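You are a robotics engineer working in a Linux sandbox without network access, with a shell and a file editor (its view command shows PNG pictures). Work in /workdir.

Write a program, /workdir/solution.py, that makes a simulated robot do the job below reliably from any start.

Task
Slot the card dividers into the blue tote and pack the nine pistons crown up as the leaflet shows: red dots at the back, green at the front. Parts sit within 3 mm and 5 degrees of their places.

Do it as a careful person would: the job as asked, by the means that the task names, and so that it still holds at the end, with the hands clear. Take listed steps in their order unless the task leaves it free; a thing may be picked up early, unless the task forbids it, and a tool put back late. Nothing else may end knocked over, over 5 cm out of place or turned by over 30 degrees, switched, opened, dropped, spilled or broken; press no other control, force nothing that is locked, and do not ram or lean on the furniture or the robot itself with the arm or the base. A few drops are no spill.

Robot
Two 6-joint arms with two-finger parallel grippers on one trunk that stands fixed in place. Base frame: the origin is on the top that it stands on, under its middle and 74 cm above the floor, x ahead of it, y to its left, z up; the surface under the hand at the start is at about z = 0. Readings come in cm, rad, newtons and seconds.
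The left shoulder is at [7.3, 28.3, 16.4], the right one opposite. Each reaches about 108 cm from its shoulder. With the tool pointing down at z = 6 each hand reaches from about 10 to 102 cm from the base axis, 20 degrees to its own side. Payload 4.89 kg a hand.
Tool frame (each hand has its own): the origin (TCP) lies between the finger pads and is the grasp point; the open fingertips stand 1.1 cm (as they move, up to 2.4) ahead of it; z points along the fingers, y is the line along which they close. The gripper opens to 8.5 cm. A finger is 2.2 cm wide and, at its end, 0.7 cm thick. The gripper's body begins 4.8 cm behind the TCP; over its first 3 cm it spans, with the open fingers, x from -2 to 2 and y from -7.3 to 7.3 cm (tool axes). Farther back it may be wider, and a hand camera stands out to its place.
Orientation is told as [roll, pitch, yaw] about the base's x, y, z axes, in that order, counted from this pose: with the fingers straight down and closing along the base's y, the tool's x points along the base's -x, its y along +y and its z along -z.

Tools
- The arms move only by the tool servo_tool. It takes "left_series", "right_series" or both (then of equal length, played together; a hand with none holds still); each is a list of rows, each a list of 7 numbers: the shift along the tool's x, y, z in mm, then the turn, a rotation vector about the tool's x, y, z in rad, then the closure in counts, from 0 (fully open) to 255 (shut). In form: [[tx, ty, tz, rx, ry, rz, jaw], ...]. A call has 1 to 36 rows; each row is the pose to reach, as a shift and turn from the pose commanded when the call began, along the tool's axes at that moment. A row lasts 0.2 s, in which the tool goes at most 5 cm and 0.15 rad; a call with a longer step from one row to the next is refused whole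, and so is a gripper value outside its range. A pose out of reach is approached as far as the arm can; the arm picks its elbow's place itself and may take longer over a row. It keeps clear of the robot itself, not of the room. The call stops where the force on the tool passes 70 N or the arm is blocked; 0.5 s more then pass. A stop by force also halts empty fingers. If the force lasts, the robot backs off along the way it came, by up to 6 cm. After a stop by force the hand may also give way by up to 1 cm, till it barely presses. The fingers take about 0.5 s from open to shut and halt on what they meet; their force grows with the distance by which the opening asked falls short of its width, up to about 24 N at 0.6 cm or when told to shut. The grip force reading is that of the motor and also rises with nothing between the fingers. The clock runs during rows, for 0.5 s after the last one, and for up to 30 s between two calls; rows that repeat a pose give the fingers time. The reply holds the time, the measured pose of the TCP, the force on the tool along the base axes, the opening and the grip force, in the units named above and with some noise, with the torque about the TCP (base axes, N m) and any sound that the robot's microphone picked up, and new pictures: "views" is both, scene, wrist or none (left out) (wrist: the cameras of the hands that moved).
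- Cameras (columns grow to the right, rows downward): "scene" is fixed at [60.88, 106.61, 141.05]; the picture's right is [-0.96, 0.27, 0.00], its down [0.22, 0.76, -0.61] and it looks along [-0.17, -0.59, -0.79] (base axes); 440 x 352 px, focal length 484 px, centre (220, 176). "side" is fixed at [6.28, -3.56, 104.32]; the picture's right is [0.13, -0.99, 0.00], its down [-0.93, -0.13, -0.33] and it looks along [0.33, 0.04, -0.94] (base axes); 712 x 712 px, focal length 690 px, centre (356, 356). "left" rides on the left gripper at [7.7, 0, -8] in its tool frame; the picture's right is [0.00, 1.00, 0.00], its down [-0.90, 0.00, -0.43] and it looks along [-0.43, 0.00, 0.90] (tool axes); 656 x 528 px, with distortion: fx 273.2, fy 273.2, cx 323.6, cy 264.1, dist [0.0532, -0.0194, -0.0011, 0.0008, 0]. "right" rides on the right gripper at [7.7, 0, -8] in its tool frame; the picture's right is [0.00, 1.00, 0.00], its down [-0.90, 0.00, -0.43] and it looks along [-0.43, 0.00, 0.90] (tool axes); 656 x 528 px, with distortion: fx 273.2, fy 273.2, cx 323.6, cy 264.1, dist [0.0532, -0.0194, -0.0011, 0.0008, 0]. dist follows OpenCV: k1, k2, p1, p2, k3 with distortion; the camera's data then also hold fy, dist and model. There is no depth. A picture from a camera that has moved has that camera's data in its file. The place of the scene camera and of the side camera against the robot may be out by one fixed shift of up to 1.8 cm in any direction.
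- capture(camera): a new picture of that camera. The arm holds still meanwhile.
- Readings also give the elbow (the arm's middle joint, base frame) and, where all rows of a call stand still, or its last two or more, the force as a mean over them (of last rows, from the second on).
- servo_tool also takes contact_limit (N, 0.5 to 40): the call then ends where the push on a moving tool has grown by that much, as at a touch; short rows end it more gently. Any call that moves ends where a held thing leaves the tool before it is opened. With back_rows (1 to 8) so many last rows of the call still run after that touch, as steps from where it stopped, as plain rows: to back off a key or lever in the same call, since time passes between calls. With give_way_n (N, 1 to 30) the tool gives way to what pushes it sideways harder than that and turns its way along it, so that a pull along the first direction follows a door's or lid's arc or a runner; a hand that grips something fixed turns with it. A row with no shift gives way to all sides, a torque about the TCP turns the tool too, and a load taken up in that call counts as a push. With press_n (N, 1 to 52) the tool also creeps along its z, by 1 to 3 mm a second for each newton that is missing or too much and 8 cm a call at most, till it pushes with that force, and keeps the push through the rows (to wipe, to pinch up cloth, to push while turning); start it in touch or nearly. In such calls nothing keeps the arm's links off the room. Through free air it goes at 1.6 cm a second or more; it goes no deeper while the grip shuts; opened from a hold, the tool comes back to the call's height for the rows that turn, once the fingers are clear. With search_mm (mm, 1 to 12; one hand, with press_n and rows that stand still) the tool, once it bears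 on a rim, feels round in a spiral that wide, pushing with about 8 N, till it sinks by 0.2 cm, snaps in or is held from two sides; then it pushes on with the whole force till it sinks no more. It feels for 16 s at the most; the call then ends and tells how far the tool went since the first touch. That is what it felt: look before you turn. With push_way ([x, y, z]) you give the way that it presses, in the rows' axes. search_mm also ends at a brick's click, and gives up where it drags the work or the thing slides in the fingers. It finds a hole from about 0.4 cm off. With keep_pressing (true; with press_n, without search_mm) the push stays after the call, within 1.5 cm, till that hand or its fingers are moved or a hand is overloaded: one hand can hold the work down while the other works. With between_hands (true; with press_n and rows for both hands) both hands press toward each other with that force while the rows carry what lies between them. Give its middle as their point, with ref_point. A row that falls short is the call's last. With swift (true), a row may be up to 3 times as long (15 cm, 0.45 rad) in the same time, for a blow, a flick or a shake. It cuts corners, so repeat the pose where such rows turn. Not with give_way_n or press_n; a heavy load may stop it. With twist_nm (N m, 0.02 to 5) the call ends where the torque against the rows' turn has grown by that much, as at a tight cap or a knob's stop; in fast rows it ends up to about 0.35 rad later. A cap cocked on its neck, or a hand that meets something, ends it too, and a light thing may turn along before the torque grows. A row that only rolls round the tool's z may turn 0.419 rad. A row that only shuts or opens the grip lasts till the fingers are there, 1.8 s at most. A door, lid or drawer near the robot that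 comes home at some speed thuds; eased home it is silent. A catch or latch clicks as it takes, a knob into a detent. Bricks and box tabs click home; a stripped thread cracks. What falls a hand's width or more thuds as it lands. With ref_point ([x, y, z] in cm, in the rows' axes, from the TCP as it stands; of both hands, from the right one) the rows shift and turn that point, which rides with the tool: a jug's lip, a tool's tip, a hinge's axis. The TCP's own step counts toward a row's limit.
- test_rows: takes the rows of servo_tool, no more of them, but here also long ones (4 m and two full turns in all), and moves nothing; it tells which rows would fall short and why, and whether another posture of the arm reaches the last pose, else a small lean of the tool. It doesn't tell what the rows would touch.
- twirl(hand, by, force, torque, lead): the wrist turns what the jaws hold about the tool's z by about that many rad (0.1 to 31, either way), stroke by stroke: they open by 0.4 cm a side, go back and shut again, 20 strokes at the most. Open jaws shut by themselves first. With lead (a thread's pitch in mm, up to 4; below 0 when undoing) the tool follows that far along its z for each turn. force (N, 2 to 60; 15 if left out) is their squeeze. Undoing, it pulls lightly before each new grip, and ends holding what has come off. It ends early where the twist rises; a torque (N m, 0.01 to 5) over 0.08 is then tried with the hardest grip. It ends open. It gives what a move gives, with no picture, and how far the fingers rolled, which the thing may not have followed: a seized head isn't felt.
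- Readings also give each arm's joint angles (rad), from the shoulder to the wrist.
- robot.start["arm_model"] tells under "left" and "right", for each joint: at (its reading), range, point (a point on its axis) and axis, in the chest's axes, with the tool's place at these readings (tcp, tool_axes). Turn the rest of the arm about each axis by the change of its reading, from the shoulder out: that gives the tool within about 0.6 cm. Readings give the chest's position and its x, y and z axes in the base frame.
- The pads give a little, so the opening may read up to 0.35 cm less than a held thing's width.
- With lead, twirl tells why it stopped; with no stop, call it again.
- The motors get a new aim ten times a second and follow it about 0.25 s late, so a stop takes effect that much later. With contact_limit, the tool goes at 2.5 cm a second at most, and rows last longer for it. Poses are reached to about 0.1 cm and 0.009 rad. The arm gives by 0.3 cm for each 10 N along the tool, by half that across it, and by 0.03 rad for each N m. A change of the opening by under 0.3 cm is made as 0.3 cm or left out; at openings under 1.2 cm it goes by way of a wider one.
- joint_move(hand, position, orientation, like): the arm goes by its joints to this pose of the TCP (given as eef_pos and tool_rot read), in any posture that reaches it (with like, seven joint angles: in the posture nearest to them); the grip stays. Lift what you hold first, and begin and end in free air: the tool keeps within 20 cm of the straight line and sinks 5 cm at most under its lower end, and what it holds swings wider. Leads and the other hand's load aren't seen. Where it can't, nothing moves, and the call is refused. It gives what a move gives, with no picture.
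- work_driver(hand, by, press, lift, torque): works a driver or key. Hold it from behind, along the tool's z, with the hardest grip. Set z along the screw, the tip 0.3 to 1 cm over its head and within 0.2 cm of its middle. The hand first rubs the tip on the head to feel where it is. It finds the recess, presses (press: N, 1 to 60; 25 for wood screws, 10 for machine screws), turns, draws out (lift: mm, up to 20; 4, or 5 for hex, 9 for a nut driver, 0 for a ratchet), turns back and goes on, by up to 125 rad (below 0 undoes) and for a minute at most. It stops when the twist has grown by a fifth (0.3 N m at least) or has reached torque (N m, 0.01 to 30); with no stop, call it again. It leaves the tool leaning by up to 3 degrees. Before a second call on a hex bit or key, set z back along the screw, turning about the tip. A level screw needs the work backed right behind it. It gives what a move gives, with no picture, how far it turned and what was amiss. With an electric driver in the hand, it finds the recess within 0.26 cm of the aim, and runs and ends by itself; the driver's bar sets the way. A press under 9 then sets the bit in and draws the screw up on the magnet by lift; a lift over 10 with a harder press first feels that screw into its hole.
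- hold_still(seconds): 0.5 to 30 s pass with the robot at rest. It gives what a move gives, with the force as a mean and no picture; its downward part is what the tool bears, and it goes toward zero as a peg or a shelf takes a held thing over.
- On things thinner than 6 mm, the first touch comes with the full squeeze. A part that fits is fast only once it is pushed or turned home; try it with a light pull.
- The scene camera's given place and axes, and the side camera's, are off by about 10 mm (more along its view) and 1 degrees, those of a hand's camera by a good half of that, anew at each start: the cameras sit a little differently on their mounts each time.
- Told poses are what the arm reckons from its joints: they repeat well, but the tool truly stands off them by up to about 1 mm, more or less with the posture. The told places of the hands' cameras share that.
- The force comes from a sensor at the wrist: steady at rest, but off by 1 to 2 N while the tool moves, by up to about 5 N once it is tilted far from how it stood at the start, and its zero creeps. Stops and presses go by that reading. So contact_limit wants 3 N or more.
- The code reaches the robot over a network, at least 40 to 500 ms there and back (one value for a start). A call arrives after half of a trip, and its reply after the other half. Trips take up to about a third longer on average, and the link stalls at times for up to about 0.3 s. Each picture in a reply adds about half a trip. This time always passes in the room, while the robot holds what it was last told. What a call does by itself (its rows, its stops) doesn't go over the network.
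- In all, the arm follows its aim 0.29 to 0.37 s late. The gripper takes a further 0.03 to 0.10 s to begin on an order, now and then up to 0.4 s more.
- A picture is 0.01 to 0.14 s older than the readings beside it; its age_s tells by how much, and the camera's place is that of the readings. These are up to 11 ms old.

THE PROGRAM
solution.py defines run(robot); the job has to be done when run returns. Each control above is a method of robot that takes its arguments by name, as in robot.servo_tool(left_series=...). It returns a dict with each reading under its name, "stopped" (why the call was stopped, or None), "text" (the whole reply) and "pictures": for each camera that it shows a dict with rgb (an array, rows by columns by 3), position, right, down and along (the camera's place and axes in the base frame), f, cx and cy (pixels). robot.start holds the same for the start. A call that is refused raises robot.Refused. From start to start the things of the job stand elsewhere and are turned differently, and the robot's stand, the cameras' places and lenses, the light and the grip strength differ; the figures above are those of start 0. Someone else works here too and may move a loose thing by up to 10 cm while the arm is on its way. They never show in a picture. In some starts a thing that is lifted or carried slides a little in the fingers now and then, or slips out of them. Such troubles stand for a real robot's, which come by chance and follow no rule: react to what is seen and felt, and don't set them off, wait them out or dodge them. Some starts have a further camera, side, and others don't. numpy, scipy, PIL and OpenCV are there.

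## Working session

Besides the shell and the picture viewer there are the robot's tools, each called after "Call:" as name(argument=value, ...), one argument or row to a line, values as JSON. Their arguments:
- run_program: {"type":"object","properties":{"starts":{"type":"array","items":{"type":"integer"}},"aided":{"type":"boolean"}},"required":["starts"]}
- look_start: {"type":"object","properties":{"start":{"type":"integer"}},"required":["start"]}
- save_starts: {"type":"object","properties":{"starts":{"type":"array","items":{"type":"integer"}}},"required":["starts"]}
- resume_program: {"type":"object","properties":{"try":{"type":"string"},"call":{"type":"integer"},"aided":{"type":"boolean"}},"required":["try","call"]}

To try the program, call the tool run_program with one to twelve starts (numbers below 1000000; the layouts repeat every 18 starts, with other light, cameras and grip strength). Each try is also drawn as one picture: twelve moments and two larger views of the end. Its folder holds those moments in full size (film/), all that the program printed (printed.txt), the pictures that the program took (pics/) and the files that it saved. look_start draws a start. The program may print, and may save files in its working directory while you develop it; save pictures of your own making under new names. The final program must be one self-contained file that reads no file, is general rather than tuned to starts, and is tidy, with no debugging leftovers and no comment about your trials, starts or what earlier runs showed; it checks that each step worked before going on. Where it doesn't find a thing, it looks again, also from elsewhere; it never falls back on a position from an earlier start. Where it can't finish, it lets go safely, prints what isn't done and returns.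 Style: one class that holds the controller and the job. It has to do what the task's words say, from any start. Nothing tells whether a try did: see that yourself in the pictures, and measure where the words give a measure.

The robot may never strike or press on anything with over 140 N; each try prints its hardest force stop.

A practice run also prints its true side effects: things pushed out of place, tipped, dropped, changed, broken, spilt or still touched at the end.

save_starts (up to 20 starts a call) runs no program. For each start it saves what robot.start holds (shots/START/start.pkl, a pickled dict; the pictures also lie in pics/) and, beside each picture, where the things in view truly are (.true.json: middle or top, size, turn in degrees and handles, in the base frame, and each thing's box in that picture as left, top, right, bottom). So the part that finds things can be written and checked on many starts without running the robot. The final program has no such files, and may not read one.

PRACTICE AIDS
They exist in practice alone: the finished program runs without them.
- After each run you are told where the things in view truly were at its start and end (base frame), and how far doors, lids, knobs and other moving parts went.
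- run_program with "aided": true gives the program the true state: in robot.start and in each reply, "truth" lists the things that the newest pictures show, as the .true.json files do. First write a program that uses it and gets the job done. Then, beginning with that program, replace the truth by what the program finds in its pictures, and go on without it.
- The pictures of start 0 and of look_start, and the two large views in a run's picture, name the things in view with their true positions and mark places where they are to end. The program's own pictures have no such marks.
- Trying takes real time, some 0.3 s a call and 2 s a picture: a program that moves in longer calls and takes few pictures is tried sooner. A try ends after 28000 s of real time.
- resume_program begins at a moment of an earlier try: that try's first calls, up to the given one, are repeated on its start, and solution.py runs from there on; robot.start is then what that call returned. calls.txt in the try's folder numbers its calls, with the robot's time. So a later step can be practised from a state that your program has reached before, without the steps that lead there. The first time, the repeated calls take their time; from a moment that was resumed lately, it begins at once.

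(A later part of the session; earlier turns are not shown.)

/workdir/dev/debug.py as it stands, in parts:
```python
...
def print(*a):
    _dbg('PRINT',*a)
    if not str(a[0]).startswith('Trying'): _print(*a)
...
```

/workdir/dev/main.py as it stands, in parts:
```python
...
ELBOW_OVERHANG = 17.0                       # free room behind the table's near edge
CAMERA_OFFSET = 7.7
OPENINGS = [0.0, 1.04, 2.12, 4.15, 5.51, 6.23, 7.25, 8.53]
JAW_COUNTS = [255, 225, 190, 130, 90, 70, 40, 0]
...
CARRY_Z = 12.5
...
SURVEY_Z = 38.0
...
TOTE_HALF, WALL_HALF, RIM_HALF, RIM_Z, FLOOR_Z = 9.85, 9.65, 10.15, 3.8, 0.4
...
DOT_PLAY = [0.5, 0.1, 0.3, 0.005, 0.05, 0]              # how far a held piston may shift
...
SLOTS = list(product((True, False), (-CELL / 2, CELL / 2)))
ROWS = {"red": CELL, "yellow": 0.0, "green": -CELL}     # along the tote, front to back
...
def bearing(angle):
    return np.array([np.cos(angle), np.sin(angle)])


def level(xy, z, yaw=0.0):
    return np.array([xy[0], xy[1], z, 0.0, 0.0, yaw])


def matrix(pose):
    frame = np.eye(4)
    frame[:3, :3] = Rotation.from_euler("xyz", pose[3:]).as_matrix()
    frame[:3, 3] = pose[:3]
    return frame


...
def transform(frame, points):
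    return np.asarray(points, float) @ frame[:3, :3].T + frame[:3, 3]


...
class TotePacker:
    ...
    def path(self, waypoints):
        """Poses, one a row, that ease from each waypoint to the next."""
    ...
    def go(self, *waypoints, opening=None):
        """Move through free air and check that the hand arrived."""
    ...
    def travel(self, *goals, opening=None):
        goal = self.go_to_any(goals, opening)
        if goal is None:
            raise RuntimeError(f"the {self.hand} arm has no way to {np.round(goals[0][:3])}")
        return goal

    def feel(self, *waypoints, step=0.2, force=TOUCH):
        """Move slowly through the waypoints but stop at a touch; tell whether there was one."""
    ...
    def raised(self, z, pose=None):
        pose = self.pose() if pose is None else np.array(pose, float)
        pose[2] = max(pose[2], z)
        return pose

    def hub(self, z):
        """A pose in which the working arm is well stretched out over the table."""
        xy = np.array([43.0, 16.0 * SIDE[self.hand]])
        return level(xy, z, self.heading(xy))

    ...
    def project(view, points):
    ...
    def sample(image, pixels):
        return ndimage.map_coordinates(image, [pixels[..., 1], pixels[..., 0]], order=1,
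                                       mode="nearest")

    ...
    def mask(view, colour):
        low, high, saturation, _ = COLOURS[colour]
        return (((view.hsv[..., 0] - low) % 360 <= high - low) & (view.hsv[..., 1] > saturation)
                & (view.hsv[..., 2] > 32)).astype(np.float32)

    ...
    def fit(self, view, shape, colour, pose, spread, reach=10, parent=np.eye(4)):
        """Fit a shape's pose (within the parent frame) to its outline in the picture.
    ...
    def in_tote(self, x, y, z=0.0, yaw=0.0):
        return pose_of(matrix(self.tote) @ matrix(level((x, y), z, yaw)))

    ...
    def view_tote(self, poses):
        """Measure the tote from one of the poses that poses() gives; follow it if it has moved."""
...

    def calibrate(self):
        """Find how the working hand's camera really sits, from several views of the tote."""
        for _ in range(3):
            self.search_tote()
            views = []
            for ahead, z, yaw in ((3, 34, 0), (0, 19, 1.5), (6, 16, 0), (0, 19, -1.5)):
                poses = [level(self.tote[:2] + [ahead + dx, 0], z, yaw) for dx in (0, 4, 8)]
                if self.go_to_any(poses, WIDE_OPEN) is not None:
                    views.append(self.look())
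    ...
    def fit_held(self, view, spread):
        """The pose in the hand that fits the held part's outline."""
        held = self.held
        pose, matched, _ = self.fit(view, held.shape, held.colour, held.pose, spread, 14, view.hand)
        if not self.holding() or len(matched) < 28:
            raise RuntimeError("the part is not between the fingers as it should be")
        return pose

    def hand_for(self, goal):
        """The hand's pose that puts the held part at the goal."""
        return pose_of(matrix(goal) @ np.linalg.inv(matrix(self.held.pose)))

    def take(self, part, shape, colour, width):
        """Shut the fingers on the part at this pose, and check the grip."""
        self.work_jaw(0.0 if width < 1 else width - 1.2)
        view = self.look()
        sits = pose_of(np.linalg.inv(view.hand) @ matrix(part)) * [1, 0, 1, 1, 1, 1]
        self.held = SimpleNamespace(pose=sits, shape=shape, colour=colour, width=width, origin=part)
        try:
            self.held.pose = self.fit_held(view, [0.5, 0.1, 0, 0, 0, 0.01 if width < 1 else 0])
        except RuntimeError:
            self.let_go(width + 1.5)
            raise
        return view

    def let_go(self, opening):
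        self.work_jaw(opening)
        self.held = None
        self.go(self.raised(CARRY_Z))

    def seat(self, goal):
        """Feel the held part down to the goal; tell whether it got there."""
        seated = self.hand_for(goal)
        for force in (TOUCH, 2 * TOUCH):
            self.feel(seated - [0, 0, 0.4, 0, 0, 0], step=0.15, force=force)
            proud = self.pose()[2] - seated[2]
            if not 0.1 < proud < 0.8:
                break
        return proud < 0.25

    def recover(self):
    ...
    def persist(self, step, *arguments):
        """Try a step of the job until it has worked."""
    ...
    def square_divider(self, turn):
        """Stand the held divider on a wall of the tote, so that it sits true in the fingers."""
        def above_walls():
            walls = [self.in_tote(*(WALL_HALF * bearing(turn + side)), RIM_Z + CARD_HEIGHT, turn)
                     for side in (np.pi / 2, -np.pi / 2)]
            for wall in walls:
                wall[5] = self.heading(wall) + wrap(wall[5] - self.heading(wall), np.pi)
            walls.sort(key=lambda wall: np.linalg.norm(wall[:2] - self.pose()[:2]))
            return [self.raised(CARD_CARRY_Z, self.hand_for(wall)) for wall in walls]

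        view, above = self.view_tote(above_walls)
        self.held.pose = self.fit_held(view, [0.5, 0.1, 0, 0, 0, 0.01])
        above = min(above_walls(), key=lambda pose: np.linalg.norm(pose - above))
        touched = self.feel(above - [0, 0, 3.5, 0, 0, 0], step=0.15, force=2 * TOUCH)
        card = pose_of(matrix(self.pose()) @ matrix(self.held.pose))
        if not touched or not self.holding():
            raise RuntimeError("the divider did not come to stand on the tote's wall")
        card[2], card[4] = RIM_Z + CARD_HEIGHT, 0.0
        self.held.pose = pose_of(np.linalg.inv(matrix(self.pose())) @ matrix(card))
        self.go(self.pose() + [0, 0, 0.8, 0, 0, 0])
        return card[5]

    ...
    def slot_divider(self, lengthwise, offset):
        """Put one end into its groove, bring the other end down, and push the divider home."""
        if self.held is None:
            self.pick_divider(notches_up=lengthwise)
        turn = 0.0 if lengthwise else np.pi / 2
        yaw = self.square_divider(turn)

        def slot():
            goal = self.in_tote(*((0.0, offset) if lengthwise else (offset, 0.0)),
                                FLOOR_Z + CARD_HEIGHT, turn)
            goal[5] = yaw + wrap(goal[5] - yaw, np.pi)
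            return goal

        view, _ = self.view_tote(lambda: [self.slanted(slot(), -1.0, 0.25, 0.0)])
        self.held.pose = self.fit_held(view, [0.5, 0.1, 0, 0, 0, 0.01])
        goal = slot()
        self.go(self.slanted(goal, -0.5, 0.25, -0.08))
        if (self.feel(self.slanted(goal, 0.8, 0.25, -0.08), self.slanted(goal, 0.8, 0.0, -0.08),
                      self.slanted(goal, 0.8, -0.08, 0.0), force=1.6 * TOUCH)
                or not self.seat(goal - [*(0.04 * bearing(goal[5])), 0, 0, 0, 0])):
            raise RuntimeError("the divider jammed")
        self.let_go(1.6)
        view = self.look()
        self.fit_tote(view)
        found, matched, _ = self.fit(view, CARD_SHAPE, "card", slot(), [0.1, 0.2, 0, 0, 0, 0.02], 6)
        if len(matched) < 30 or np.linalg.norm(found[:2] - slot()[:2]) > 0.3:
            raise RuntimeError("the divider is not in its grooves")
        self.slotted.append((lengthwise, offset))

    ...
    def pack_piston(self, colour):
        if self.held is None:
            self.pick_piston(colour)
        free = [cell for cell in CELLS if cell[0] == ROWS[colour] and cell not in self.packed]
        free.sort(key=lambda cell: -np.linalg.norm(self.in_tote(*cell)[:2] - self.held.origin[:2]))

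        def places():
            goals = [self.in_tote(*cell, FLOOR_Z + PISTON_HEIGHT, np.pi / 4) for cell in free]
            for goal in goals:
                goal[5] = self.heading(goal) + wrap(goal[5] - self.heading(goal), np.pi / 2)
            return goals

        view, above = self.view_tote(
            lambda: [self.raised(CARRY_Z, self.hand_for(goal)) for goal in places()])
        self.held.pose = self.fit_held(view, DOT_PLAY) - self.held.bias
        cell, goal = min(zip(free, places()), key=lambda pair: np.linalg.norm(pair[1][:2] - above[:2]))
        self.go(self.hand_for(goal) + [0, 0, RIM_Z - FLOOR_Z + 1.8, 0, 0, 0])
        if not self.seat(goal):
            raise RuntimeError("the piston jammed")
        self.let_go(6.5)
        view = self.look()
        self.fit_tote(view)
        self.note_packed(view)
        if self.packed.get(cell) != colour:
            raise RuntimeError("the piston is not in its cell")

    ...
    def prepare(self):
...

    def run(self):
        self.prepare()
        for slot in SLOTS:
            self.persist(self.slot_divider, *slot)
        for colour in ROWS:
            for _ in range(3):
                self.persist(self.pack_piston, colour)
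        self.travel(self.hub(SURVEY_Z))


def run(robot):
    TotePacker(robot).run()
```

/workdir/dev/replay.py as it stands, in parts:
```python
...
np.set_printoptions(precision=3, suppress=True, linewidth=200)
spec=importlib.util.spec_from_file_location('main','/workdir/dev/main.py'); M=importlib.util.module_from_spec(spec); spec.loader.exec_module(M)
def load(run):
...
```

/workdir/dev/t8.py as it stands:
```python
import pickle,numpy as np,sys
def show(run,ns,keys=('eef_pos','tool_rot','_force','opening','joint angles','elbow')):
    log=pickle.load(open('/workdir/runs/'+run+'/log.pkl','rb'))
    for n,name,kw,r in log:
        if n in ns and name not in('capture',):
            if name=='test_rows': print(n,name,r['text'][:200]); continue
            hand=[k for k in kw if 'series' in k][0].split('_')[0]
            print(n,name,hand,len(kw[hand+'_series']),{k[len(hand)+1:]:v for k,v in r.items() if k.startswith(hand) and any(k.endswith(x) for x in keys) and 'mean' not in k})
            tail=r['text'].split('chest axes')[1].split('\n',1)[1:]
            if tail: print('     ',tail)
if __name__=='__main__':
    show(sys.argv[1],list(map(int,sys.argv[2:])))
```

```bash
cd /workdir; cat > dev/t12.py <<'EOF'
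import sys; sys.path.insert(0,'dev')
from replay import *
P,caps,view=load('runs/011_start8')
for c in caps[-14:]:
    print(c.n,c.hand,c.file,[ (t['name'][:9],t['centre'],t['yaw'],t['tilt']) for t in c.r['truth'] if 'tote' in t['name'] or (t['centre'][2]>4 and 'dot' in t['name'])])
EOF
python dev/t12.py; python dev/t8.py 011_start8 310 312 313 317 319 320
```

```text
241 left runs/011_start8/pics/283_left.png [('blue pist', [20.3, 9.4, 1.9], -86.0, 0), ('tote leaf', [52.0, -1.2, 13.3], -90.0, 0)]
244 left runs/011_start8/pics/286_left.png [('blue pist', [20.3, 9.4, 1.9], -86.0, 0), ('tote leaf', [52.0, -1.2, 13.3], -90.0, 0)]
248 left runs/011_start8/pics/290_left.png [('blue pist', [20.3, 9.4, 1.9], -86.0, 0), ('yellow-do', [20.3, 9.3, 9.2], 55.0, 0), ('tote leaf', [52.0, -1.2, 13.3], -90.0, 0)]
253 left runs/011_start8/pics/296_left.png [('blue pist', [20.3, 9.4, 1.9], -86.0, 0), ('tote leaf', [52.0, -1.2, 13.3], -90.0, 0)]
304 right runs/011_start8/pics/348_right.png [('blue pist', [20.3, 9.4, 1.9], -86.0, 0)]
307 right runs/011_start8/pics/351_right.png [('blue pist', [20.3, 9.4, 1.9], -86.0, 0)]
311 right runs/011_start8/pics/356_right.png [('blue pist', [20.3, 9.4, 1.9], -86.0, 0), ('yellow-do', [21.0, 3.0, 8.8], 27.0, 0), ('tote leaf', [52.0, -1.2, 13.3], -90.0, 0)]
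318 right runs/011_start8/pics/363_right.png [('blue pist', [20.3, 9.4, 1.9], -86.0, 0), ('yellow-do', [20.7, 3.6, 9.0], 27.0, 1), ('tote leaf', [52.0, -1.2, 13.3], -90.0, 0)]
325 right runs/011_start8/pics/370_right.png [('blue pist', [20.3, 9.4, 1.9], -86.0, 0), ('yellow-do', [20.7, 3.4, 9.0], 26.0, 1), ('tote leaf', [52.0, -1.2, 13.3], -90.0, 0)]
332 right runs/011_start8/pics/378_right.png [('blue pist', [20.3, 9.4, 1.9], -86.0, 0), ('yellow-do', [20.7, 3.4, 9.0], 27.0, 0), ('tote leaf', [52.0, -1.2, 13.3], -90.0, 0)]
339 right runs/011_start8/pics/385_right.png [('blue pist', [20.3, 9.4, 1.9], -86.0, 0), ('yellow-do', [20.8, 3.4, 9.0], 27.0, 0), ('tote leaf', [52.0, -1.2, 13.3], -90.0, 0)]
346 right runs/011_start8/pics/392_right.png [('blue pist', [20.3, 9.4, 1.9], -86.0, 0), ('yellow-do', [20.8, 3.4, 9.0], 27.0, 1), ('tote leaf', [52.0, -1.2, 13.3], -90.0, 0)]
353 right runs/011_start8/pics/400_right.png [('blue pist', [20.3, 9.4, 1.9], -86.0, 0), ('yellow-do', [20.7, 3.4, 9.0], 27.0, 0), ('tote leaf', [52.0, -1.2, 13.3], -90.0, 0)]
360 right runs/011_start8/pics/407_right.png [('blue pist', [20.3, 9.4, 1.9], -86.0, 0), ('yellow-do', [20.7, 3.4, 9.0], 27.0, 0), ('tote leaf', [52.0, -1.2, 13.3], -90.0, 0)]
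310 servo_tool right 26 {'eef_pos': [20.63, 2.61, 12.31], 'tool_rot': [0.01, -0.255, 0.846], 'force': [-0.7, 0.1, -0.8], 'opening': 5.59, 'grasp_force': 38.8, 'joint angles': [0.977, -0.005, 0.0, 2.29, 2.538, 1.593, 0.126], 'elbow': [5.31, -41.8, 58.92]}
312 servo_tool right 4 {'eef_pos': [20.33, 3.17, 11.43], 'tool_rot': [0.005, -0.241, 0.84], 'force': [-0.2, -0.3, -1.1], 'opening': 5.59, 'grasp_force': 38.5, 'joint angles': [0.993, 0.028, 0.0, 2.279, 2.546, 1.602, 0.15], 'elbow': [6.01, -40.6, 58.91]}
313 servo_tool right 36 {'eef_pos': [20.38, 3.19, 9.67], 'tool_rot': [0.007, -0.243, 0.839], 'force': [-0.9, -0.8, 1.1], 'opening': 5.59, 'grasp_force': 38.5, 'joint angles': [0.993, 0.066, 0.0, 2.302, 2.609, 1.6, 0.148], 'elbow': [6.88, -39.3, 58.8]}
      ["stopped in row 14 (right hand): the force on the tool changed by as much as was asked; the commanded pose now lies on the row's line, as far along as the tool got"]
317 servo_tool right 4 {'eef_pos': [20.38, 3.17, 12.5], 'tool_rot': [0.014, -0.246, 0.838], 'force': [0.0, -0.3, -1.4], 'opening': 5.59, 'grasp_force': 38.8, 'joint angles': [0.988, 0.003, 0.0, 2.271, 2.52, 1.593, 0.147], 'elbow': [5.5, -41.48, 58.9]}
319 servo_tool right 4 {'eef_pos': [20.39, 3.07, 11.48], 'tool_rot': [0.005, -0.241, 0.84], 'force': [-0.6, -0.8, -0.7], 'opening': 5.59, 'grasp_force': 38.8, 'joint angles': [0.99, 0.024, 0.0, 2.281, 2.545, 1.6, 0.147], 'elbow': [6.0, -40.8, 58.89]}
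320 servo_tool right 36 {'eef_pos': [20.38, 3.04, 9.68], 'tool_rot': [0.009, -0.243, 0.839], 'force': [-0.3, 0.0, -1.0], 'opening': 5.59, 'grasp_force': 39.0, 'joint angles': [0.988, 0.063, 0.0, 2.306, 2.609, 1.597, 0.145], 'elbow': [6.89, -39.4, 58.79]}
      ["stopped in row 14 (right hand): the force on the tool changed by as much as was asked; the commanded pose now lies on the row's line, as far along as the tool got"]
```

```bash
cd /workdir; cat > dev/t13.py <<'EOF'
import sys; sys.path.insert(0,'dev')
from replay import *
P,caps,view=load('runs/011_start8')
ims=[]
for c in caps:
    if c.n in (248,311,318):
        v=view(c); P.tote=M.level((20.36,9.44),0,0.064)
        pose,matched,share=P.fit(v,M.TOTE_SHAPE,'blue',P.tote,[2,2,0,0,0,0.2],14)
        print(c.n,pose,len(matched),share,(np.abs(matched[:, :2]) > M.TOTE_HALF - 0.1).sum(axis=0))
        im=np.clip(v.rgb,0,255).astype(np.uint8)[:,:,::-1].copy()
        for p in P.project(v,M.transform(M.matrix(pose),matched)): cv2.circle(im,tuple(np.round(p).astype(int)),1,(0,0,255),-1)
        ims.append(im)
cv2.imwrite('dev/a.png',np.hstack(ims))
EOF
python dev/t13.py
```

```text
248 [20.374  9.444  0.     0.     0.     0.066] 193 0.7255639097744361 [ 89 108]
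311 [20.334  9.844  0.     0.     0.     0.059] 113 0.3704918032786885 [69 44]
318 [20.338  9.672  0.     0.     0.     0.059] 136 0.4459016393442623 [70 67]
```

View /workdir/dev/a.png

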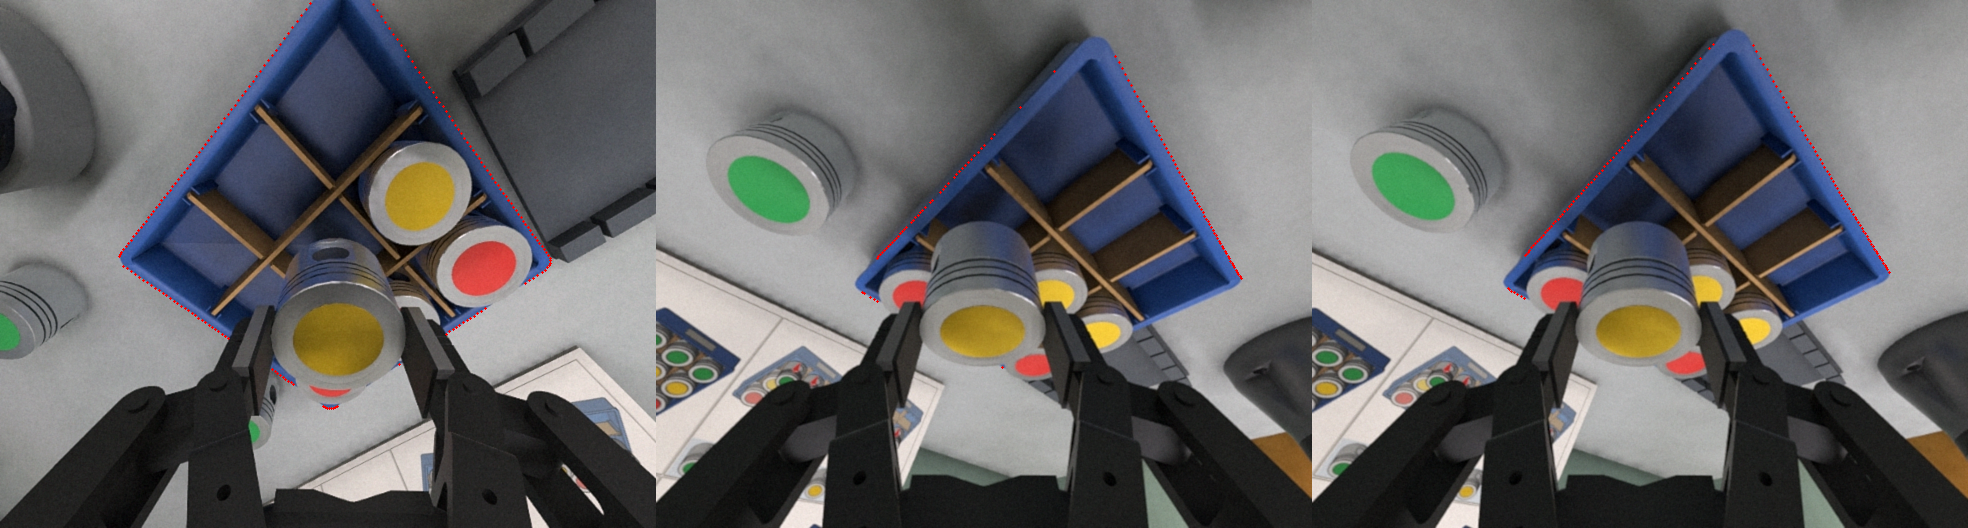

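```bash
cd /workdir; cp dev/main.py dev/main_v2.py; python - <<'EOF'
import re
s=open('dev/main.py').read()
def rep(a,b,n=1):
    global s
    assert s.count(a)==n,(a,s.count(a))
    s=s.replace(a,b)
rep('''CAMERA_OFFSET = 7.7
''','''CAMERA_OFFSET, CAMERA_RISE = 7.7, 8.0
''')
rep('''    def calibrate(self):''','''    def looking_in(self, pose):
        """The pose shifted so that the camera is over the inside of the tote."""
        eye = transform(matrix(pose), [-CAMERA_OFFSET, 0, CAMERA_RISE])
        local = transform(np.linalg.inv(matrix(self.tote)), eye)[:2]
        return pose + level(self.in_tote(*np.clip(local, -9, 9))[:2] - eye[:2], 0.0)

    def calibrate(self):''')
rep('''        self.held = SimpleNamespace(pose=sits, shape=shape, colour=colour, width=width, origin=part)
''','''        self.held = SimpleNamespace(pose=sits, shape=shape, colour=colour, width=width,
                                    taken_at=self.pose())
''')
rep('''    def seat(self, goal):
        """Feel the held part down to the goal; tell whether it got there."""''','''    def put_back(self):
        """Set the held part down where it was taken."""
        self.travel(self.raised(CARRY_Z, self.held.taken_at))
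        self.feel(self.held.taken_at, step=0.3)
        self.let_go(self.held.width + 1.3)

    def seat(self, goal):
        """Feel the held part down to the goal; return by how much it stays above it."""''')
rep('''        return proud < 0.25
''','''        return proud
''')
rep('''or not self.seat(goal - [*(0.04 * bearing(goal[5])), 0, 0, 0, 0])):''','''or self.seat(goal - level(0.04 * bearing(goal[5]), 0.0)) > 0.25):''')
rep('''self.held.origin[:2]''','''self.held.taken_at[:2]''')
rep('''        view, above = self.view_tote(
            lambda: [self.raised(CARRY_Z, self.hand_for(goal)) for goal in places()])
        self.held.pose = self.fit_held(view, DOT_PLAY) - self.held.bias
        cell, goal = min(zip(free, places()), key=lambda pair: np.linalg.norm(pair[1][:2] - above[:2]))
        self.go(self.hand_for(goal) + [0, 0, RIM_Z - FLOOR_Z + 1.8, 0, 0, 0])
        if not self.seat(goal):
            raise RuntimeError("the piston jammed")
''','''        def lookouts():
            return [self.looking_in(self.raised(CARRY_Z, self.hand_for(goal))) for goal in places()]

        cell, goal = None, None
        view, above = self.view_tote(lookouts)
        choice = np.argmin(np.linalg.norm(np.array(lookouts()) - above, axis=1))
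        cell, goal = free[choice], places()[choice]
        self.held.pose = self.fit_held(view, DOT_PLAY) - self.held.bias
        self.go(self.raised(CARRY_Z, self.hand_for(goal)))
        for shift in ((0, 0), (0.25, 0), (0, 0.25), (-0.25, 0), (0, -0.25)):
            self.go(self.hand_for(goal) + level(shift, RIM_Z - FLOOR_Z + 1.8))
            if self.seat(goal + level(shift, 0.0)) < 1.0:
                break
        else:
            raise RuntimeError("the piston jammed")
'''.replace("        cell, goal = None, None\n",""))
rep('''    def run(self):
        self.prepare()
        for slot in SLOTS:
            self.persist(self.slot_divider, *slot)
        for colour in ROWS:
            for _ in range(3):
                self.persist(self.pack_piston, colour)
        self.travel(self.hub(SURVEY_Z))
''','''    def run(self):
        self.prepare()
        for slot in SLOTS:
            self.persist(self.slot_divider, *slot)
        for colour in ROWS:
            for _ in range(3):
                self.persist(self.pack_piston, colour)
        self.travel(self.hub(SURVEY_Z))
''')
open('dev/main.py','w').write(s)
EOF
cat dev/main.py dev/debug.py > solution.py; python -c "import ast;ast.parse(open('solution.py').read())"
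cat > dev/sum.py <<'EOF'
import sys,glob,re
# short digest of debug.txt files
for d in sys.argv[1:]:
    L=open(d+'/debug.txt').read().split('\n'); print('==',d)
    nt=sum(l.startswith('   test') for l in L)
    for l in L:
        if l.startswith('PRINT') or l.startswith('   !!') or 'ODD' in l or 'SOUND' in l or l.startswith('RuntimeError') or 'Error' in l: print('  ',l.strip()[:230])
        m=re.search(r'fit_held.*err \[([^\]]*)\]',l)
        if m and max(abs(float(x)) for x in m[1].split())>0.24: print('  ',l.strip()[:200])
    print('   failed tests',nt)
EOF
```

```text
(no output)
```

Call:
run_program(
  starts=[9,10,11,12,13,14,15,16,17],
  aided=true,
)

```text
start 9: the program ran to its end; ended at 581 s after 365 calls; force stops 0; side effects: none; picture: runs/012_start9/film.png
truly, at the start (base frame, cm): blue piston tote middle [30.4, 0.1, 1.9], turned -85.0 degrees; card divider middle [34.7, 25.9, 2.3], turned -90.0 degrees; card divider middle [34.7, 22.3, 2.3], turned -90.0 degrees; card divider middle [34.7, 18.7, 2.3], turned -90.0 degrees; card divider middle [34.7, 15.1, 2.3], turned -90.0 degrees; red-dot piston middle [24.0, -18.3, 2.4], turned -102.0 degrees; red-dot piston middle [49.0, 31.4, 2.4], turned -12.0 degrees; red-dot piston middle [24.7, -37.9, 2.4], turned 28.0 degrees; yellow-dot piston middle [40.8, -26.4, 2.4], turned 57.0 degrees; yellow-dot piston middle [45.7, -17.5, 2.4], turned 98.0 degrees; yellow-dot piston middle [15.5, 25.8, 2.4], turned 167.0 degrees; green-dot piston middle [34.9, -16.8, 2.4], turned -154.0 degrees; green-dot piston middle [41.2, -39.5, 2.4], turned -111.0 degrees; green-dot piston middle [30.6, -27.6, 2.4], turned -99.0 degrees; tote leaflet middle [60.7, -0.7, 13.3], turned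 -88.0 degrees; divider rest middle [34.7, 20.5, 1.0], turned -90.0 degrees
truly, at the end (base frame, cm): blue piston tote middle [30.3, 0.2, 1.9], turned -85.0 degrees; card divider middle [33.5, 0.4, 2.1], turned -175.0 degrees; card divider middle [27.1, -0.1, 2.1], turned -175.0 degrees; card divider middle [30.0, 3.3, 2.1], turned -85.0 degrees; card divider middle [30.5, -3.0, 2.1], turned -85.0 degrees; red-dot piston middle [36.1, 7.1, 2.8], turned -97.0 degrees; red-dot piston middle [37.2, -5.6, 2.8], turned -7.0 degrees; red-dot piston middle [36.7, 0.7, 2.8], turned 18.0 degrees; yellow-dot piston middle [30.3, 0.1, 2.8], turned 62.0 degrees; yellow-dot piston middle [29.8, 6.5, 2.8], turned 103.0 degrees; yellow-dot piston middle [30.8, -6.3, 2.8], turned 141.0 degrees; green-dot piston middle [23.4, 6.2, 2.8], turned -149.0 degrees; green-dot piston middle [45.9, -42.4, 2.8], turned -127.0 degrees; green-dot piston middle [23.9, -0.3, 2.8], turned -95.0 degrees; tote leaflet middle [60.7, -0.7, 13.3], turned -88.0 degrees
or(f"no {colour} piston stands where a hand can take it")
RuntimeError: no green piston stands where a hand can take it

real time 339 cpu 18 calls 365 []

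start 10: the program ran to its end; ended at 492 s after 307 calls; force stops 0; side effects: none; picture: runs/012_start10/film.png
truly, at the start (base frame, cm): 
truly, at the end (base frame, cm): blue piston tote middle [28.9, 4.3, 1.9], turned -90.0 degrees; card divider middle [32.1, 4.3, 2.1], turned 0.0 degrees; card divider middle [25.7, 4.2, 2.1], turned -180.0 degrees; card divider middle [28.9, 7.5, 2.1], turned -90.0 degrees; card divider middle [28.9, 1.1, 2.1], turned -90.0 degrees; red-dot piston middle [35.2, 10.6, 2.8], turned -18.0 degrees; red-dot piston middle [35.2, -2.1, 2.8], turned -56.0 degrees; red-dot piston middle [13.8, -28.0, 2.8], turned 72.0 degrees; yellow-dot piston middle [36.8, -21.5, 2.4], turned 65.0 degrees; yellow-dot piston middle [39.9, -11.3, 2.4], turned 95.0 degrees; yellow-dot piston middle [16.7, 36.6, 2.4], turned -18.0 degrees; green-dot piston middle [31.8, -11.9, 2.4], turned 177.0 degrees; green-dot piston middle [40.7, -32.6, 2.4], turned -91.0 degrees; green-dot piston middle [27.7, -24.6, 2.4], turned -74.0 degrees; divider rest middle [32.6, 25.3, 1.0], turned -90.0 degrees
rror(f"no {colour} piston stands where a hand can take it")
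RuntimeError: no red piston stands where a hand can take it

real time 264 cpu 15 calls 307 []

start 11: the program ran to its end; ended at 573 s after 315 calls; force stops 0; side effects: none; picture: runs/012_start11/film.png
truly, at the start (base frame, cm): blue piston tote middle [34.6, -1.0, 1.9], turned -86.0 degrees; card divider middle [34.9, 25.8, 2.3], turned -90.0 degrees; card divider middle [34.9, 22.2, 2.3], turned -90.0 degrees; card divider middle [34.9, 18.6, 2.3], turned -90.0 degrees; card divider middle [34.9, 15.0, 2.3], turned -90.0 degrees; red-dot piston middle [16.3, -12.4, 2.4], turned -120.0 degrees; red-dot piston middle [39.7, 35.0, 2.4], turned -59.0 degrees; red-dot piston middle [18.5, -29.7, 2.4], turned 27.0 degrees; yellow-dot piston middle [36.7, -26.0, 2.4], turned 68.0 degrees; yellow-dot piston middle [46.5, -16.5, 2.4], turned 98.0 degrees; yellow-dot piston middle [18.6, 28.9, 2.4], turned 121.0 degrees; green-dot piston middle [36.7, -17.5, 2.4], turned -169.0 degrees; green-dot piston middle [49.3, -30.9, 2.4], turned -118.0 degrees; green-dot piston middle [28.2, -26.9, 2.4], turned -76.0 degrees; tote leaflet middle [61.9, 2.1, 13.3], turned -93.0 degrees; divider rest middle [34.9, 20.4, 1.0], turned -90.0 degrees
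truly, at the end (base frame, cm): blue piston tote middle [34.5, -0.8, 1.9], turned -86.0 degrees; card divider middle [37.7, -0.6, 2.1], turned -176.0 degrees; card divider middle [31.3, -1.0, 2.1], turned -176.0 degrees; card divider middle [34.3, 2.4, 2.1], turned -86.0 degrees; card divider middle [34.7, -4.0, 2.1], turned -86.0 degrees; red-dot piston middle [40.5, 5.9, 2.8], turned -71.0 degrees; red-dot piston middle [41.3, -6.8, 2.8], turned -55.0 degrees; red-dot piston middle [40.8, -0.5, 2.8], turned 87.0 degrees; yellow-dot piston middle [34.5, -0.9, 2.8], turned 73.0 degrees; yellow-dot piston middle [34.1, 5.5, 2.8], turned 102.0 degrees; yellow-dot piston middle [35.0, -7.2, 2.8], turned 82.0 degrees; green-dot piston middle [27.6, 5.1, 2.8], turned -166.0 degrees; green-dot piston middle [28.1, -1.2, 2.8], turned -115.0 degrees; green-dot piston middle [28.6, -7.7, 2.8], turned -72.0 degrees; tote leaflet middle [61.9, 2.1, 13.3], turned -93.0 degrees; divider rest middle [34.9, 21.0, 1.0], turned -89.0 degrees
real time 326 cpu 11 calls 315 []

start 12: the program ran to its end; ended at 633 s after 331 calls; force stops 0; side effects: none; picture: runs/012_start12/film.png
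truly, at the start (base frame, cm): blue piston tote middle [26.3, 5.5, 1.9], turned -91.0 degrees; card divider middle [29.7, 30.9, 2.3], turned -90.0 degrees; card divider middle [29.7, 27.3, 2.3], turned -90.0 degrees; card divider middle [29.7, 23.7, 2.3], turned -90.0 degrees; card divider middle [29.7, 20.1, 2.3], turned -90.0 degrees; red-dot piston middle [12.8, -12.2, 2.4], turned -119.0 degrees; red-dot piston middle [39.3, 39.2, 2.4], turned -25.0 degrees; red-dot piston middle [10.7, -27.8, 2.4], turned -5.0 degrees; yellow-dot piston middle [31.7, -21.5, 2.4], turned 51.0 degrees; yellow-dot piston middle [40.2, -18.6, 2.4], turned 86.0 degrees; yellow-dot piston middle [26.7, 43.7, 2.4], turned 149.0 degrees; green-dot piston middle [27.6, -11.5, 2.4], turned 94.0 degrees; green-dot piston middle [41.4, -30.9, 2.4], turned -156.0 degrees; green-dot piston middle [20.9, -25.5, 2.4], turned -85.0 degrees; tote leaflet middle [55.9, 0.8, 13.3], turned -92.0 degrees; divider rest middle [29.7, 25.5, 1.0], turned -90.0 degrees
truly, at the end (base frame, cm): blue piston tote middle [26.1, 5.4, 1.9], turned -91.0 degrees; card divider middle [29.3, 5.4, 2.1], turned -1.0 degrees; card divider middle [22.9, 5.4, 2.1], turned -1.0 degrees; card divider middle [26.2, 8.6, 2.1], turned -91.0 degrees; card divider middle [26.1, 2.2, 2.1], turned -91.0 degrees; red-dot piston middle [32.7, 11.7, 2.8], turned 30.0 degrees; red-dot piston middle [32.4, -1.1, 2.8], turned -33.0 degrees; red-dot piston middle [32.5, 5.3, 2.8], turned 38.0 degrees; yellow-dot piston middle [26.2, 5.4, 2.8], turned 50.0 degrees; yellow-dot piston middle [26.4, 11.8, 2.8], turned 70.0 degrees; yellow-dot piston middle [26.0, -1.0, 2.8], turned 148.0 degrees; green-dot piston middle [19.9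, 12.0, 2.8], turned 93.0 degrees; green-dot piston middle [19.8, 5.6, 2.8], turned -157.0 degrees; green-dot piston middle [19.7, -0.8, 2.8], turned -86.0 degrees; tote leaflet middle [55.9, 0.8, 13.3], turned -92.0 degrees; divider rest middle [29.7, 25.5, 1.0], turned -90.0 degrees
real time 348 cpu 11 calls 331 []

start 13: the program ran to its end; ended at 600 s after 308 calls; force stops 0; side effects: none; picture: runs/012_start13/film.png
truly, at the start (base frame, cm): blue piston tote middle [29.2, -0.3, 1.9], turned -86.0 degrees; card divider middle [29.7, 25.9, 2.3], turned -90.0 degrees; card divider middle [29.7, 22.3, 2.3], turned -90.0 degrees; card divider middle [29.7, 18.7, 2.3], turned -90.0 degrees; card divider middle [29.7, 15.1, 2.3], turned -90.0 degrees; red-dot piston middle [19.9, -16.2, 2.4], turned -75.0 degrees; red-dot piston middle [40.4, 34.2, 2.4], turned -60.0 degrees; red-dot piston middle [13.5, -26.7, 2.4], turned -21.0 degrees; yellow-dot piston middle [42.0, -27.4, 2.4], turned 47.0 degrees; yellow-dot piston middle [40.0, -16.4, 2.4], turned 96.0 degrees; yellow-dot piston middle [23.3, 37.2, 2.4], turned 151.0 degrees; green-dot piston middle [32.0, -18.7, 2.4], turned -174.0 degrees; green-dot piston middle [20.2, -39.1, 2.4], turned -124.0 degrees; green-dot piston middle [30.9, -28.8, 2.4], turned -97.0 degrees; tote leaflet middle [56.4, 3.4, 13.3], turned -90.0 degrees
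truly, at the end (base frame, cm): blue piston tote middle [29.2, -0.2, 1.9], turned -86.0 degrees; card divider middle [32.4, 0.0, 2.1], turned 4.0 degrees; card divider middle [26.0, -0.5, 2.1], turned -176.0 degrees; card divider middle [29.0, 3.0, 2.1], turned -86.0 degrees; card divider middle [29.4, -3.4, 2.1], turned -86.0 degrees; red-dot piston middle [35.1, 6.7, 2.8], turned -71.0 degrees; red-dot piston middle [36.1, -6.2, 2.8], turned -56.0 degrees; red-dot piston middle [35.5, 0.2, 2.8], turned 27.0 degrees; yellow-dot piston middle [29.1, -0.2, 2.8], turned 52.0 degrees; yellow-dot piston middle [28.7, 6.2, 2.8], turned 84.0 degrees; yellow-dot piston middle [29.7, -6.6, 2.8], turned 65.0 degrees; green-dot piston middle [22.3, 5.7, 2.8], turned -170.0 degrees; green-dot piston middle [23.2, -7.0, 2.8], turned -15.0 degrees; green-dot piston middle [22.9, -0.6, 2.8], turned -93.0 degrees; tote leaflet middle [56.4, 3.4, 13.3], turned -90.0 degrees; divider rest middle [29.7, 20.5, 1.0], turned -90.0 degrees
real time 328 cpu 10 calls 308 []

start 14: the program ran to its end; ended at 592 s after 308 calls; force stops 0; side effects: none; picture: runs/012_start14/film.png
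truly, at the start (base frame, cm): blue piston tote middle [31.3, 0.1, 1.9], turned -90.0 degrees; card divider middle [28.1, 25.6, 2.3], turned -91.0 degrees; card divider middle [28.0, 22.0, 2.3], turned -91.0 degrees; card divider middle [27.9, 18.4, 2.3], turned -91.0 degrees; card divider middle [27.8, 14.8, 2.3], turned -91.0 degrees; red-dot piston middle [15.4, -15.3, 2.4], turned -100.0 degrees; red-dot piston middle [42.4, 32.2, 2.4], turned -28.0 degrees; red-dot piston middle [19.7, -28.5, 2.4], turned -88.0 degrees; yellow-dot piston middle [36.7, -26.5, 2.4], turned 51.0 degrees; yellow-dot piston middle [46.0, -19.5, 2.4], turned -120.0 degrees; yellow-dot piston middle [31.6, 38.3, 2.4], turned -51.0 degrees; green-dot piston middle [35.2, -17.4, 2.4], turned -164.0 degrees; green-dot piston middle [27.7, -41.5, 2.4], turned -153.0 degrees; green-dot piston middle [27.7, -26.5, 2.4], turned -74.0 degrees; tote leaflet middle [61.1, 1.5, 13.3], turned -90.0 degrees; divider rest middle [28.0, 20.2, 1.0], turned -91.0 degrees
truly, at the end (base frame, cm): blue piston tote middle [31.3, -0.1, 1.9], turned -90.0 degrees; card divider middle [34.5, -0.1, 2.1], turned 0.0 degrees; card divider middle [28.1, -0.1, 2.1], turned 0.0 degrees; card divider middle [31.3, 3.1, 2.1], turned -90.0 degrees; card divider middle [31.3, -3.3, 2.1], turned -90.0 degrees; red-dot piston middle [37.7, 6.3, 2.8], turned -144.0 degrees; red-dot piston middle [37.7, -6.5, 2.8], turned -28.0 degrees; red-dot piston middle [37.6, -0.1, 2.8], turned -133.0 degrees; yellow-dot piston middle [31.3, -0.1, 2.8], turned 52.0 degrees; yellow-dot piston middle [31.4, 6.2, 2.8], turned -120.0 degrees; yellow-dot piston middle [31.3, -6.6, 2.8], turned -51.0 degrees; green-dot piston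 middle [24.9, 6.3, 2.8], turned -164.0 degrees; green-dot piston middle [24.8, -6.6, 2.8], turned -153.0 degrees; green-dot piston middle [24.8, -0.1, 2.8], turned -73.0 degrees; tote leaflet middle [61.1, 1.5, 13.3], turned -90.0 degrees; divider rest middle [28.0, 20.1, 1.0], turned -91.0 degrees
real time 322 cpu 11 calls 308 []

start 15: the program ran to its end; ended at 623 s after 335 calls; force stops 0; side effects: none; picture: runs/012_start15/film.png
truly, at the start (base frame, cm): 
truly, at the end (base frame, cm): blue piston tote middle [27.7, -1.8, 1.9], turned -86.0 degrees; card divider middle [31.0, -1.5, 2.1], turned 4.0 degrees; card divider middle [24.6, -2.1, 2.1], turned -176.0 degrees; card divider middle [27.5, 1.4, 2.1], turned -85.0 degrees; card divider middle [28.0, -5.0, 2.1], turned -85.0 degrees; red-dot piston middle [33.7, 5.1, 2.8], turned -86.0 degrees; red-dot piston middle [34.6, -7.8, 2.8], turned -44.0 degrees; red-dot piston middle [34.1, -1.3, 2.8], turned 74.0 degrees; yellow-dot piston middle [27.7, -1.8, 2.8], turned 77.0 degrees; yellow-dot piston middle [27.2, 4.5, 2.8], turned 88.0 degrees; yellow-dot piston middle [28.3, -8.2, 2.8], turned 175.0 degrees; green-dot piston middle [20.9, 4.1, 2.8], turned -174.0 degrees; green-dot piston middle [21.3, -2.3, 2.8], turned -37.0 degrees; green-dot piston middle [21.8, -8.7, 2.8], turned -80.0 degrees; tote leaflet middle [60.9, 5.3, 13.3], turned -92.0 degrees; divider rest middle [30.5, 19.0, 1.0], turned -92.0 degrees
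real time 346 cpu 12 calls 335 []

start 16: the program ran to its end; ended at 608 s after 300 calls; force stops 0; side effects: none; picture: runs/012_start16/film.png
truly, at the start (base frame, cm): blue piston tote middle [30.5, 0.0, 1.9], turned -91.0 degrees; card divider middle [34.7, 25.9, 2.3], turned -90.0 degrees; card divider middle [34.7, 22.3, 2.3], turned -90.0 degrees; card divider middle [34.7, 18.7, 2.3], turned -90.0 degrees; card divider middle [34.7, 15.1, 2.3], turned -90.0 degrees; red-dot piston middle [20.3, -15.4, 2.4], turned -65.0 degrees; red-dot piston middle [47.0, 35.9, 2.4], turned -15.0 degrees; red-dot piston middle [16.4, -25.1, 2.4], turned 33.0 degrees; yellow-dot piston middle [36.7, -26.5, 2.4], turned 51.0 degrees; yellow-dot piston middle [45.5, -22.9, 2.4], turned -101.0 degrees; yellow-dot piston middle [24.7, 34.1, 2.4], turned -177.0 degrees; green-dot piston middle [36.1, -17.0, 2.4], turned -146.0 degrees; green-dot piston middle [27.1, -35.9, 2.4], turned -156.0 degrees; green-dot piston middle [25.9, -25.5, 2.4], turned -67.0 degrees; tote leaflet middle [61.2, -7.0, 13.3], turned -88.0 degrees; divider rest middle [34.7, 20.5, 1.0], turned -90.0 degrees
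truly, at the end (base frame, cm): blue piston tote middle [30.3, 0.2, 1.9], turned -92.0 degrees; card divider middle [33.5, 0.1, 2.1], turned 178.0 degrees; card divider middle [27.1, 0.3, 2.1], turned 178.0 degrees; card divider middle [30.4, 3.4, 2.1], turned -92.0 degrees; card divider middle [30.2, -3.0, 2.1], turned -92.0 degrees; red-dot piston middle [36.9, 6.4, 2.8], turned -67.0 degrees; red-dot piston middle [36.5, -6.5, 2.8], turned -16.0 degrees; red-dot piston middle [36.7, 0.0, 2.8], turned 46.0 degrees; yellow-dot piston middle [30.3, 0.2, 2.8], turned 49.0 degrees; yellow-dot piston middle [30.5, 6.6, 2.8], turned -103.0 degrees; yellow-dot piston middle [30.1, -6.2, 2.8], turned -164.0 degrees; green-dot piston middle [24.0, 6.9, 2.8], turned -147.0 degrees; green-dot piston middle [23.6, -6.0, 2.8], turned -158.0 degrees; green-dot piston middle [23.9, 0.4, 2.8], turned -68.0 degrees; divider rest middle [34.7, 20.5, 1.0], turned -90.0 degrees; tote leaflet middle [61.2, -7.0, 13.3], turned -88.0 degrees
real time 329 cpu 10 calls 300 []

start 17: the program ran to its end; ended at 574 s after 408 calls; force stops 0; side effects: none; picture: runs/012_start17/film.png
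truly, at the start (base frame, cm): blue piston tote middle [36.3, -0.6, 1.9], turned -90.0 degrees; card divider middle [34.7, 25.9, 2.3], turned -90.0 degrees; card divider middle [34.7, 22.3, 2.3], turned -90.0 degrees; card divider middle [34.7, 18.7, 2.3], turned -90.0 degrees; card divider middle [34.7, 15.1, 2.3], turned -90.0 degrees; red-dot piston middle [20.7, -8.8, 2.4], turned -107.0 degrees; red-dot piston middle [43.1, 35.6, 2.4], turned -51.0 degrees; red-dot piston middle [19.4, -35.6, 2.4], turned -11.0 degrees; yellow-dot piston middle [37.0, -26.3, 2.4], turned 50.0 degrees; yellow-dot piston middle [47.6, -20.7, 2.4], turned 122.0 degrees; yellow-dot piston middle [28.7, 38.8, 2.4], turned 155.0 degrees; green-dot piston middle [31.0, -17.1, 2.4], turned -155.0 degrees; green-dot piston middle [46.7, -32.5, 2.4], turned -103.0 degrees; green-dot piston middle [19.4, -21.2, 2.4], turned -77.0 degrees; tote leaflet middle [63.6, -1.0, 13.3], turned -90.0 degrees; divider rest middle [34.7, 20.5, 1.0], turned -90.0 degrees
truly, at the end (base frame, cm): blue piston tote middle [36.3, -0.6, 1.9], turned -90.0 degrees; card divider middle [34.7, 25.9, 2.3], turned -90.0 degrees; card divider middle [34.7, 22.3, 2.3], turned -90.0 degrees; card divider middle [34.7, 18.7, 2.3], turned -90.0 degrees; card divider middle [34.7, 15.1, 2.3], turned -90.0 degrees; red-dot piston middle [20.7, -8.8, 2.4], turned -107.0 degrees; red-dot piston middle [43.1, 35.6, 2.4], turned -51.0 degrees; red-dot piston middle [19.4, -35.6, 2.4], turned -11.0 degrees; yellow-dot piston middle [37.0, -26.3, 2.4], turned 50.0 degrees; yellow-dot piston middle [47.6, -20.7, 2.4], turned 122.0 degrees; yellow-dot piston middle [28.7, 38.8, 2.4], turned 155.0 degrees; green-dot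 piston middle [31.0, -17.1, 2.4], turned -155.0 degrees; green-dot piston middle [46.7, -32.5, 2.4], turned -103.0 degrees; green-dot piston middle [19.4, -21.2, 2.4], turned -77.0 degrees; divider rest middle [34.7, 20.5, 1.0], turned -90.0 degrees; tote leaflet middle [63.6, -1.0, 13.3], turned -90.0 degrees
t
    raise RuntimeError("the tote's FRONT label is not in sight")
RuntimeError: the tote's FRONT label is not in sight

real time 270 cpu 9 calls 408 []
```

```bash
cd /workdir; python dev/sum.py runs/012_start{9,10,11,12,13,14,15,16,17}; grep -v "^   test" runs/012_start17/debug.txt | head -12 | cut -c1-220
```

```text
== runs/012_start9
   !! 286 servo_tool stopped in row 6 (right hand): the held thing left the tool; the comma [0.67, 18.5, 71.8] [41.19, -39.53, 12.54]
   PRINT Trying again: a move was stopped: stopped in row 6 (right hand): the held thing left the tool; the commanded pose is now the measured one.
   [293] look: ODD [('green-', [45.9, -42.4, 2.8], -127.0, 90, [-0.3, 5.9])]
   PRINT Trying again: no green piston stands where a hand can take it.
   PRINT Trying again: no green piston stands where a hand can take it.
   PRINT Trying again: no green piston stands where a hand can take it.
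   PRINT Trying again: no green piston stands where a hand can take it.
   PRINT Trying again: no green piston stands where a hand can take it.
   PRINT Trying again: no green piston stands where a hand can take it.
   raise RuntimeError(f"no {colour} piston stands where a hand can take it")
   RuntimeError: no green piston stands where a hand can take it
   PRINT real time 339 cpu 18 calls 365 []
   failed tests 0
== runs/012_start10
   [96] fit_held: left card [ 1.102  0.059  0.29  -0.002  0.     0.003] 0.29 err [ 0.08 -0.13  0.28] card d 178
   !! 177 servo_tool stopped in row 5 (left hand): the held thing left the tool; the comman [18.58, -30.12, 12.47] [0.92, -18.46, 72.11]
   PRINT Trying again: a move was stopped: stopped in row 5 (left hand): the held thing left the tool; the commanded pose is now the measured one.
   [184] look: ODD [('red-do', [13.8, -28.0, 2.8], 72.0, 90, [-1.1, 6.7])]
   PRINT Trying again: no red piston stands where a hand can take it.
   PRINT Trying again: no red piston stands where a hand can take it.
   PRINT Trying again: no red piston stands where a hand can take it.
   PRINT Trying again: no red piston stands where a hand can take it.
   PRINT Trying again: no red piston stands where a hand can take it.
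   PRINT Trying again: no red piston stands where a hand can take it.
   PRINT Trying again: no red piston stands where a hand can take it.
   raise RuntimeError(f"no {colour} piston stands where a hand can take it")
   RuntimeError: no red piston stands where a hand can take it
   PRINT real time 264 cpu 15 calls 307 []
   failed tests 0
== runs/012_start11
   !! 117 servo_tool stopped in row 5 (left hand): the held thing left the tool; the comman [33.8, 26.38, 8.79] [0.76, -18.39, 71.98]
   PRINT Trying again: a move was stopped: stopped in row 5 (left hand): the held thing left the tool; the commanded pose is now the measured one.
   PRINT real time 326 cpu 11 calls 315 []
   failed tests 0
== runs/012_start12
   PRINT Trying again: the part is not between the fingers as it should be.
   PRINT Trying again: the red piston is no longer where it was.
   PRINT real time 348 cpu 11 calls 331 []
   failed tests 1
== runs/012_start13
   PRINT real time 328 cpu 10 calls 308 []
   failed tests 0
== runs/012_start14
   PRINT real time 322 cpu 11 calls 308 []
   failed tests 0
== runs/012_start15
   [147] fit_held: right card [ 1.079  0.038  0.294  0.006 -0.004 -0.004] 0.27 err [-0.09  0.11  0.31] card d 179
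   !! 177 servo_tool stopped in row 6 (right hand): the held thing left the tool; the comma [0.88, 18.61, 72.05] [41.78, 38.44, 12.47]
   PRINT Trying again: a move was stopped: stopped in row 6 (right hand): the held thing left the tool; the commanded pose is now the measured one.
   PRINT real time 346 cpu 12 calls 335 []
   failed tests 0
== runs/012_start16
   PRINT real time 329 cpu 10 calls 300 []
   failed tests 0
== runs/012_start17
   PRINT Trying again: the tote's FRONT label is not in sight.
   PRINT Trying again: the tote's FRONT label is not in sight.
   PRINT Trying again: the tote's FRONT label is not in sight.
   PRINT Trying again: the tote's FRONT label is not in sight.
   PRINT Trying again: the tote's FRONT label is not in sight.
   PRINT Trying again: the tote's FRONT label is not in sight.
   PRINT Trying again: the tote's FRONT label is not in sight.
   raise RuntimeError("the tote's FRONT label is not in sight")
   RuntimeError: the tote's FRONT label is not in sight
   PRINT real time 270 cpu 9 calls 408 []
   failed tests 104
   [5] park: right
   [20] calibrate: left [-0.296  0.173 -1.026  0.004 -0.012  0.016] [36.214 -0.718  0.     0.     0.    -0.002]
   [32] survey: [('r', 20.5, -9.1), ('r', 43.2, 35.4), ('y', 28.8, 38.6), ('y', 47.5, -21.1), ('g', 30.9, -17.5), ('r', 19.2, -35.7), ('y', 36.9, -26.5), ('g', 19.3, -21.3), ('g', 46.6, -32.7)] [34.734 20.36   4.     0. 
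   [35] view_tote: [36.138 -0.749 -0.001]
   [39] view_tote: [36.042 -0.694 -0.001]
   [46] view_tote: [36.327 -0.78  -0.006]
   [49] view_tote: [36.218 -0.892 -0.001]
   [52] view_tote: [36.142 -0.77  -0.003]
   [56] view_tote: [36.063 -0.678 -0.003]
   [72] view_tote: [36.323 -0.506 -0.005]
   [75] view_tote: [36.216 -0.903 -0.001]
   [75] find_front raised the tote's FRONT label is not in sight
```

```bash
cd /workdir; cat > dev/t14.py <<'EOF'
import sys; sys.path.insert(0,'dev')
from replay import *
P,caps,view=load('runs/012_start17')
ims=[]
for c in caps:
    if c.n in (35,39,46,49):
        v=view(c); P.tote=M.level((36.3,-0.6),0,0.0)
        im=np.clip(v.rgb,0,255).astype(np.uint8)[:,:,::-1].copy()
        blue=P.mask(v,'blue')
        for q in range(4):
            wall=P.tote+[0,0,0,0,0,q*np.pi/2]; sh=[]
            for span in (np.linspace(-2.5, 2.5, 21), np.r_[-8:-5:0.3, 5:8:0.3]):
                spots = [[-M.TOTE_HALF, y, z] for y in span for z in (1.2, 1.5, 1.8)]
                px=P.project(v,M.transform(M.matrix(wall),spots)); sh.append(P.sample(blue,px).mean())
                if c.n==35 and q==0: print(np.median([P.sample(v.hsv[...,k],px) for k in range(3)],axis=1))
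            print(c.n,q,np.round(sh,2))
        ims.append(im)
cv2.imwrite('dev/a.png',np.vstack([np.hstack(ims[:2]),np.hstack(ims[2:])]))
EOF
python dev/t14.py
```

```text
[233.431   0.027  71.988]
[222.944   0.367  67.603]
35 0 [0.   0.65]
35 1 [1. 1.]
35 2 [1. 1.]
35 3 [1. 1.]
39 0 [1. 1.]
39 1 [1. 1.]
39 2 [0.98 0.95]
39 3 [1. 1.]
46 0 [0.97 1.  ]
46 1 [0.99 0.99]
46 2 [1. 1.]
46 3 [1. 1.]
49 0 [1. 1.]
49 1 [1. 1.]
49 2 [1. 1.]
49 3 [0.89 0.71]
```

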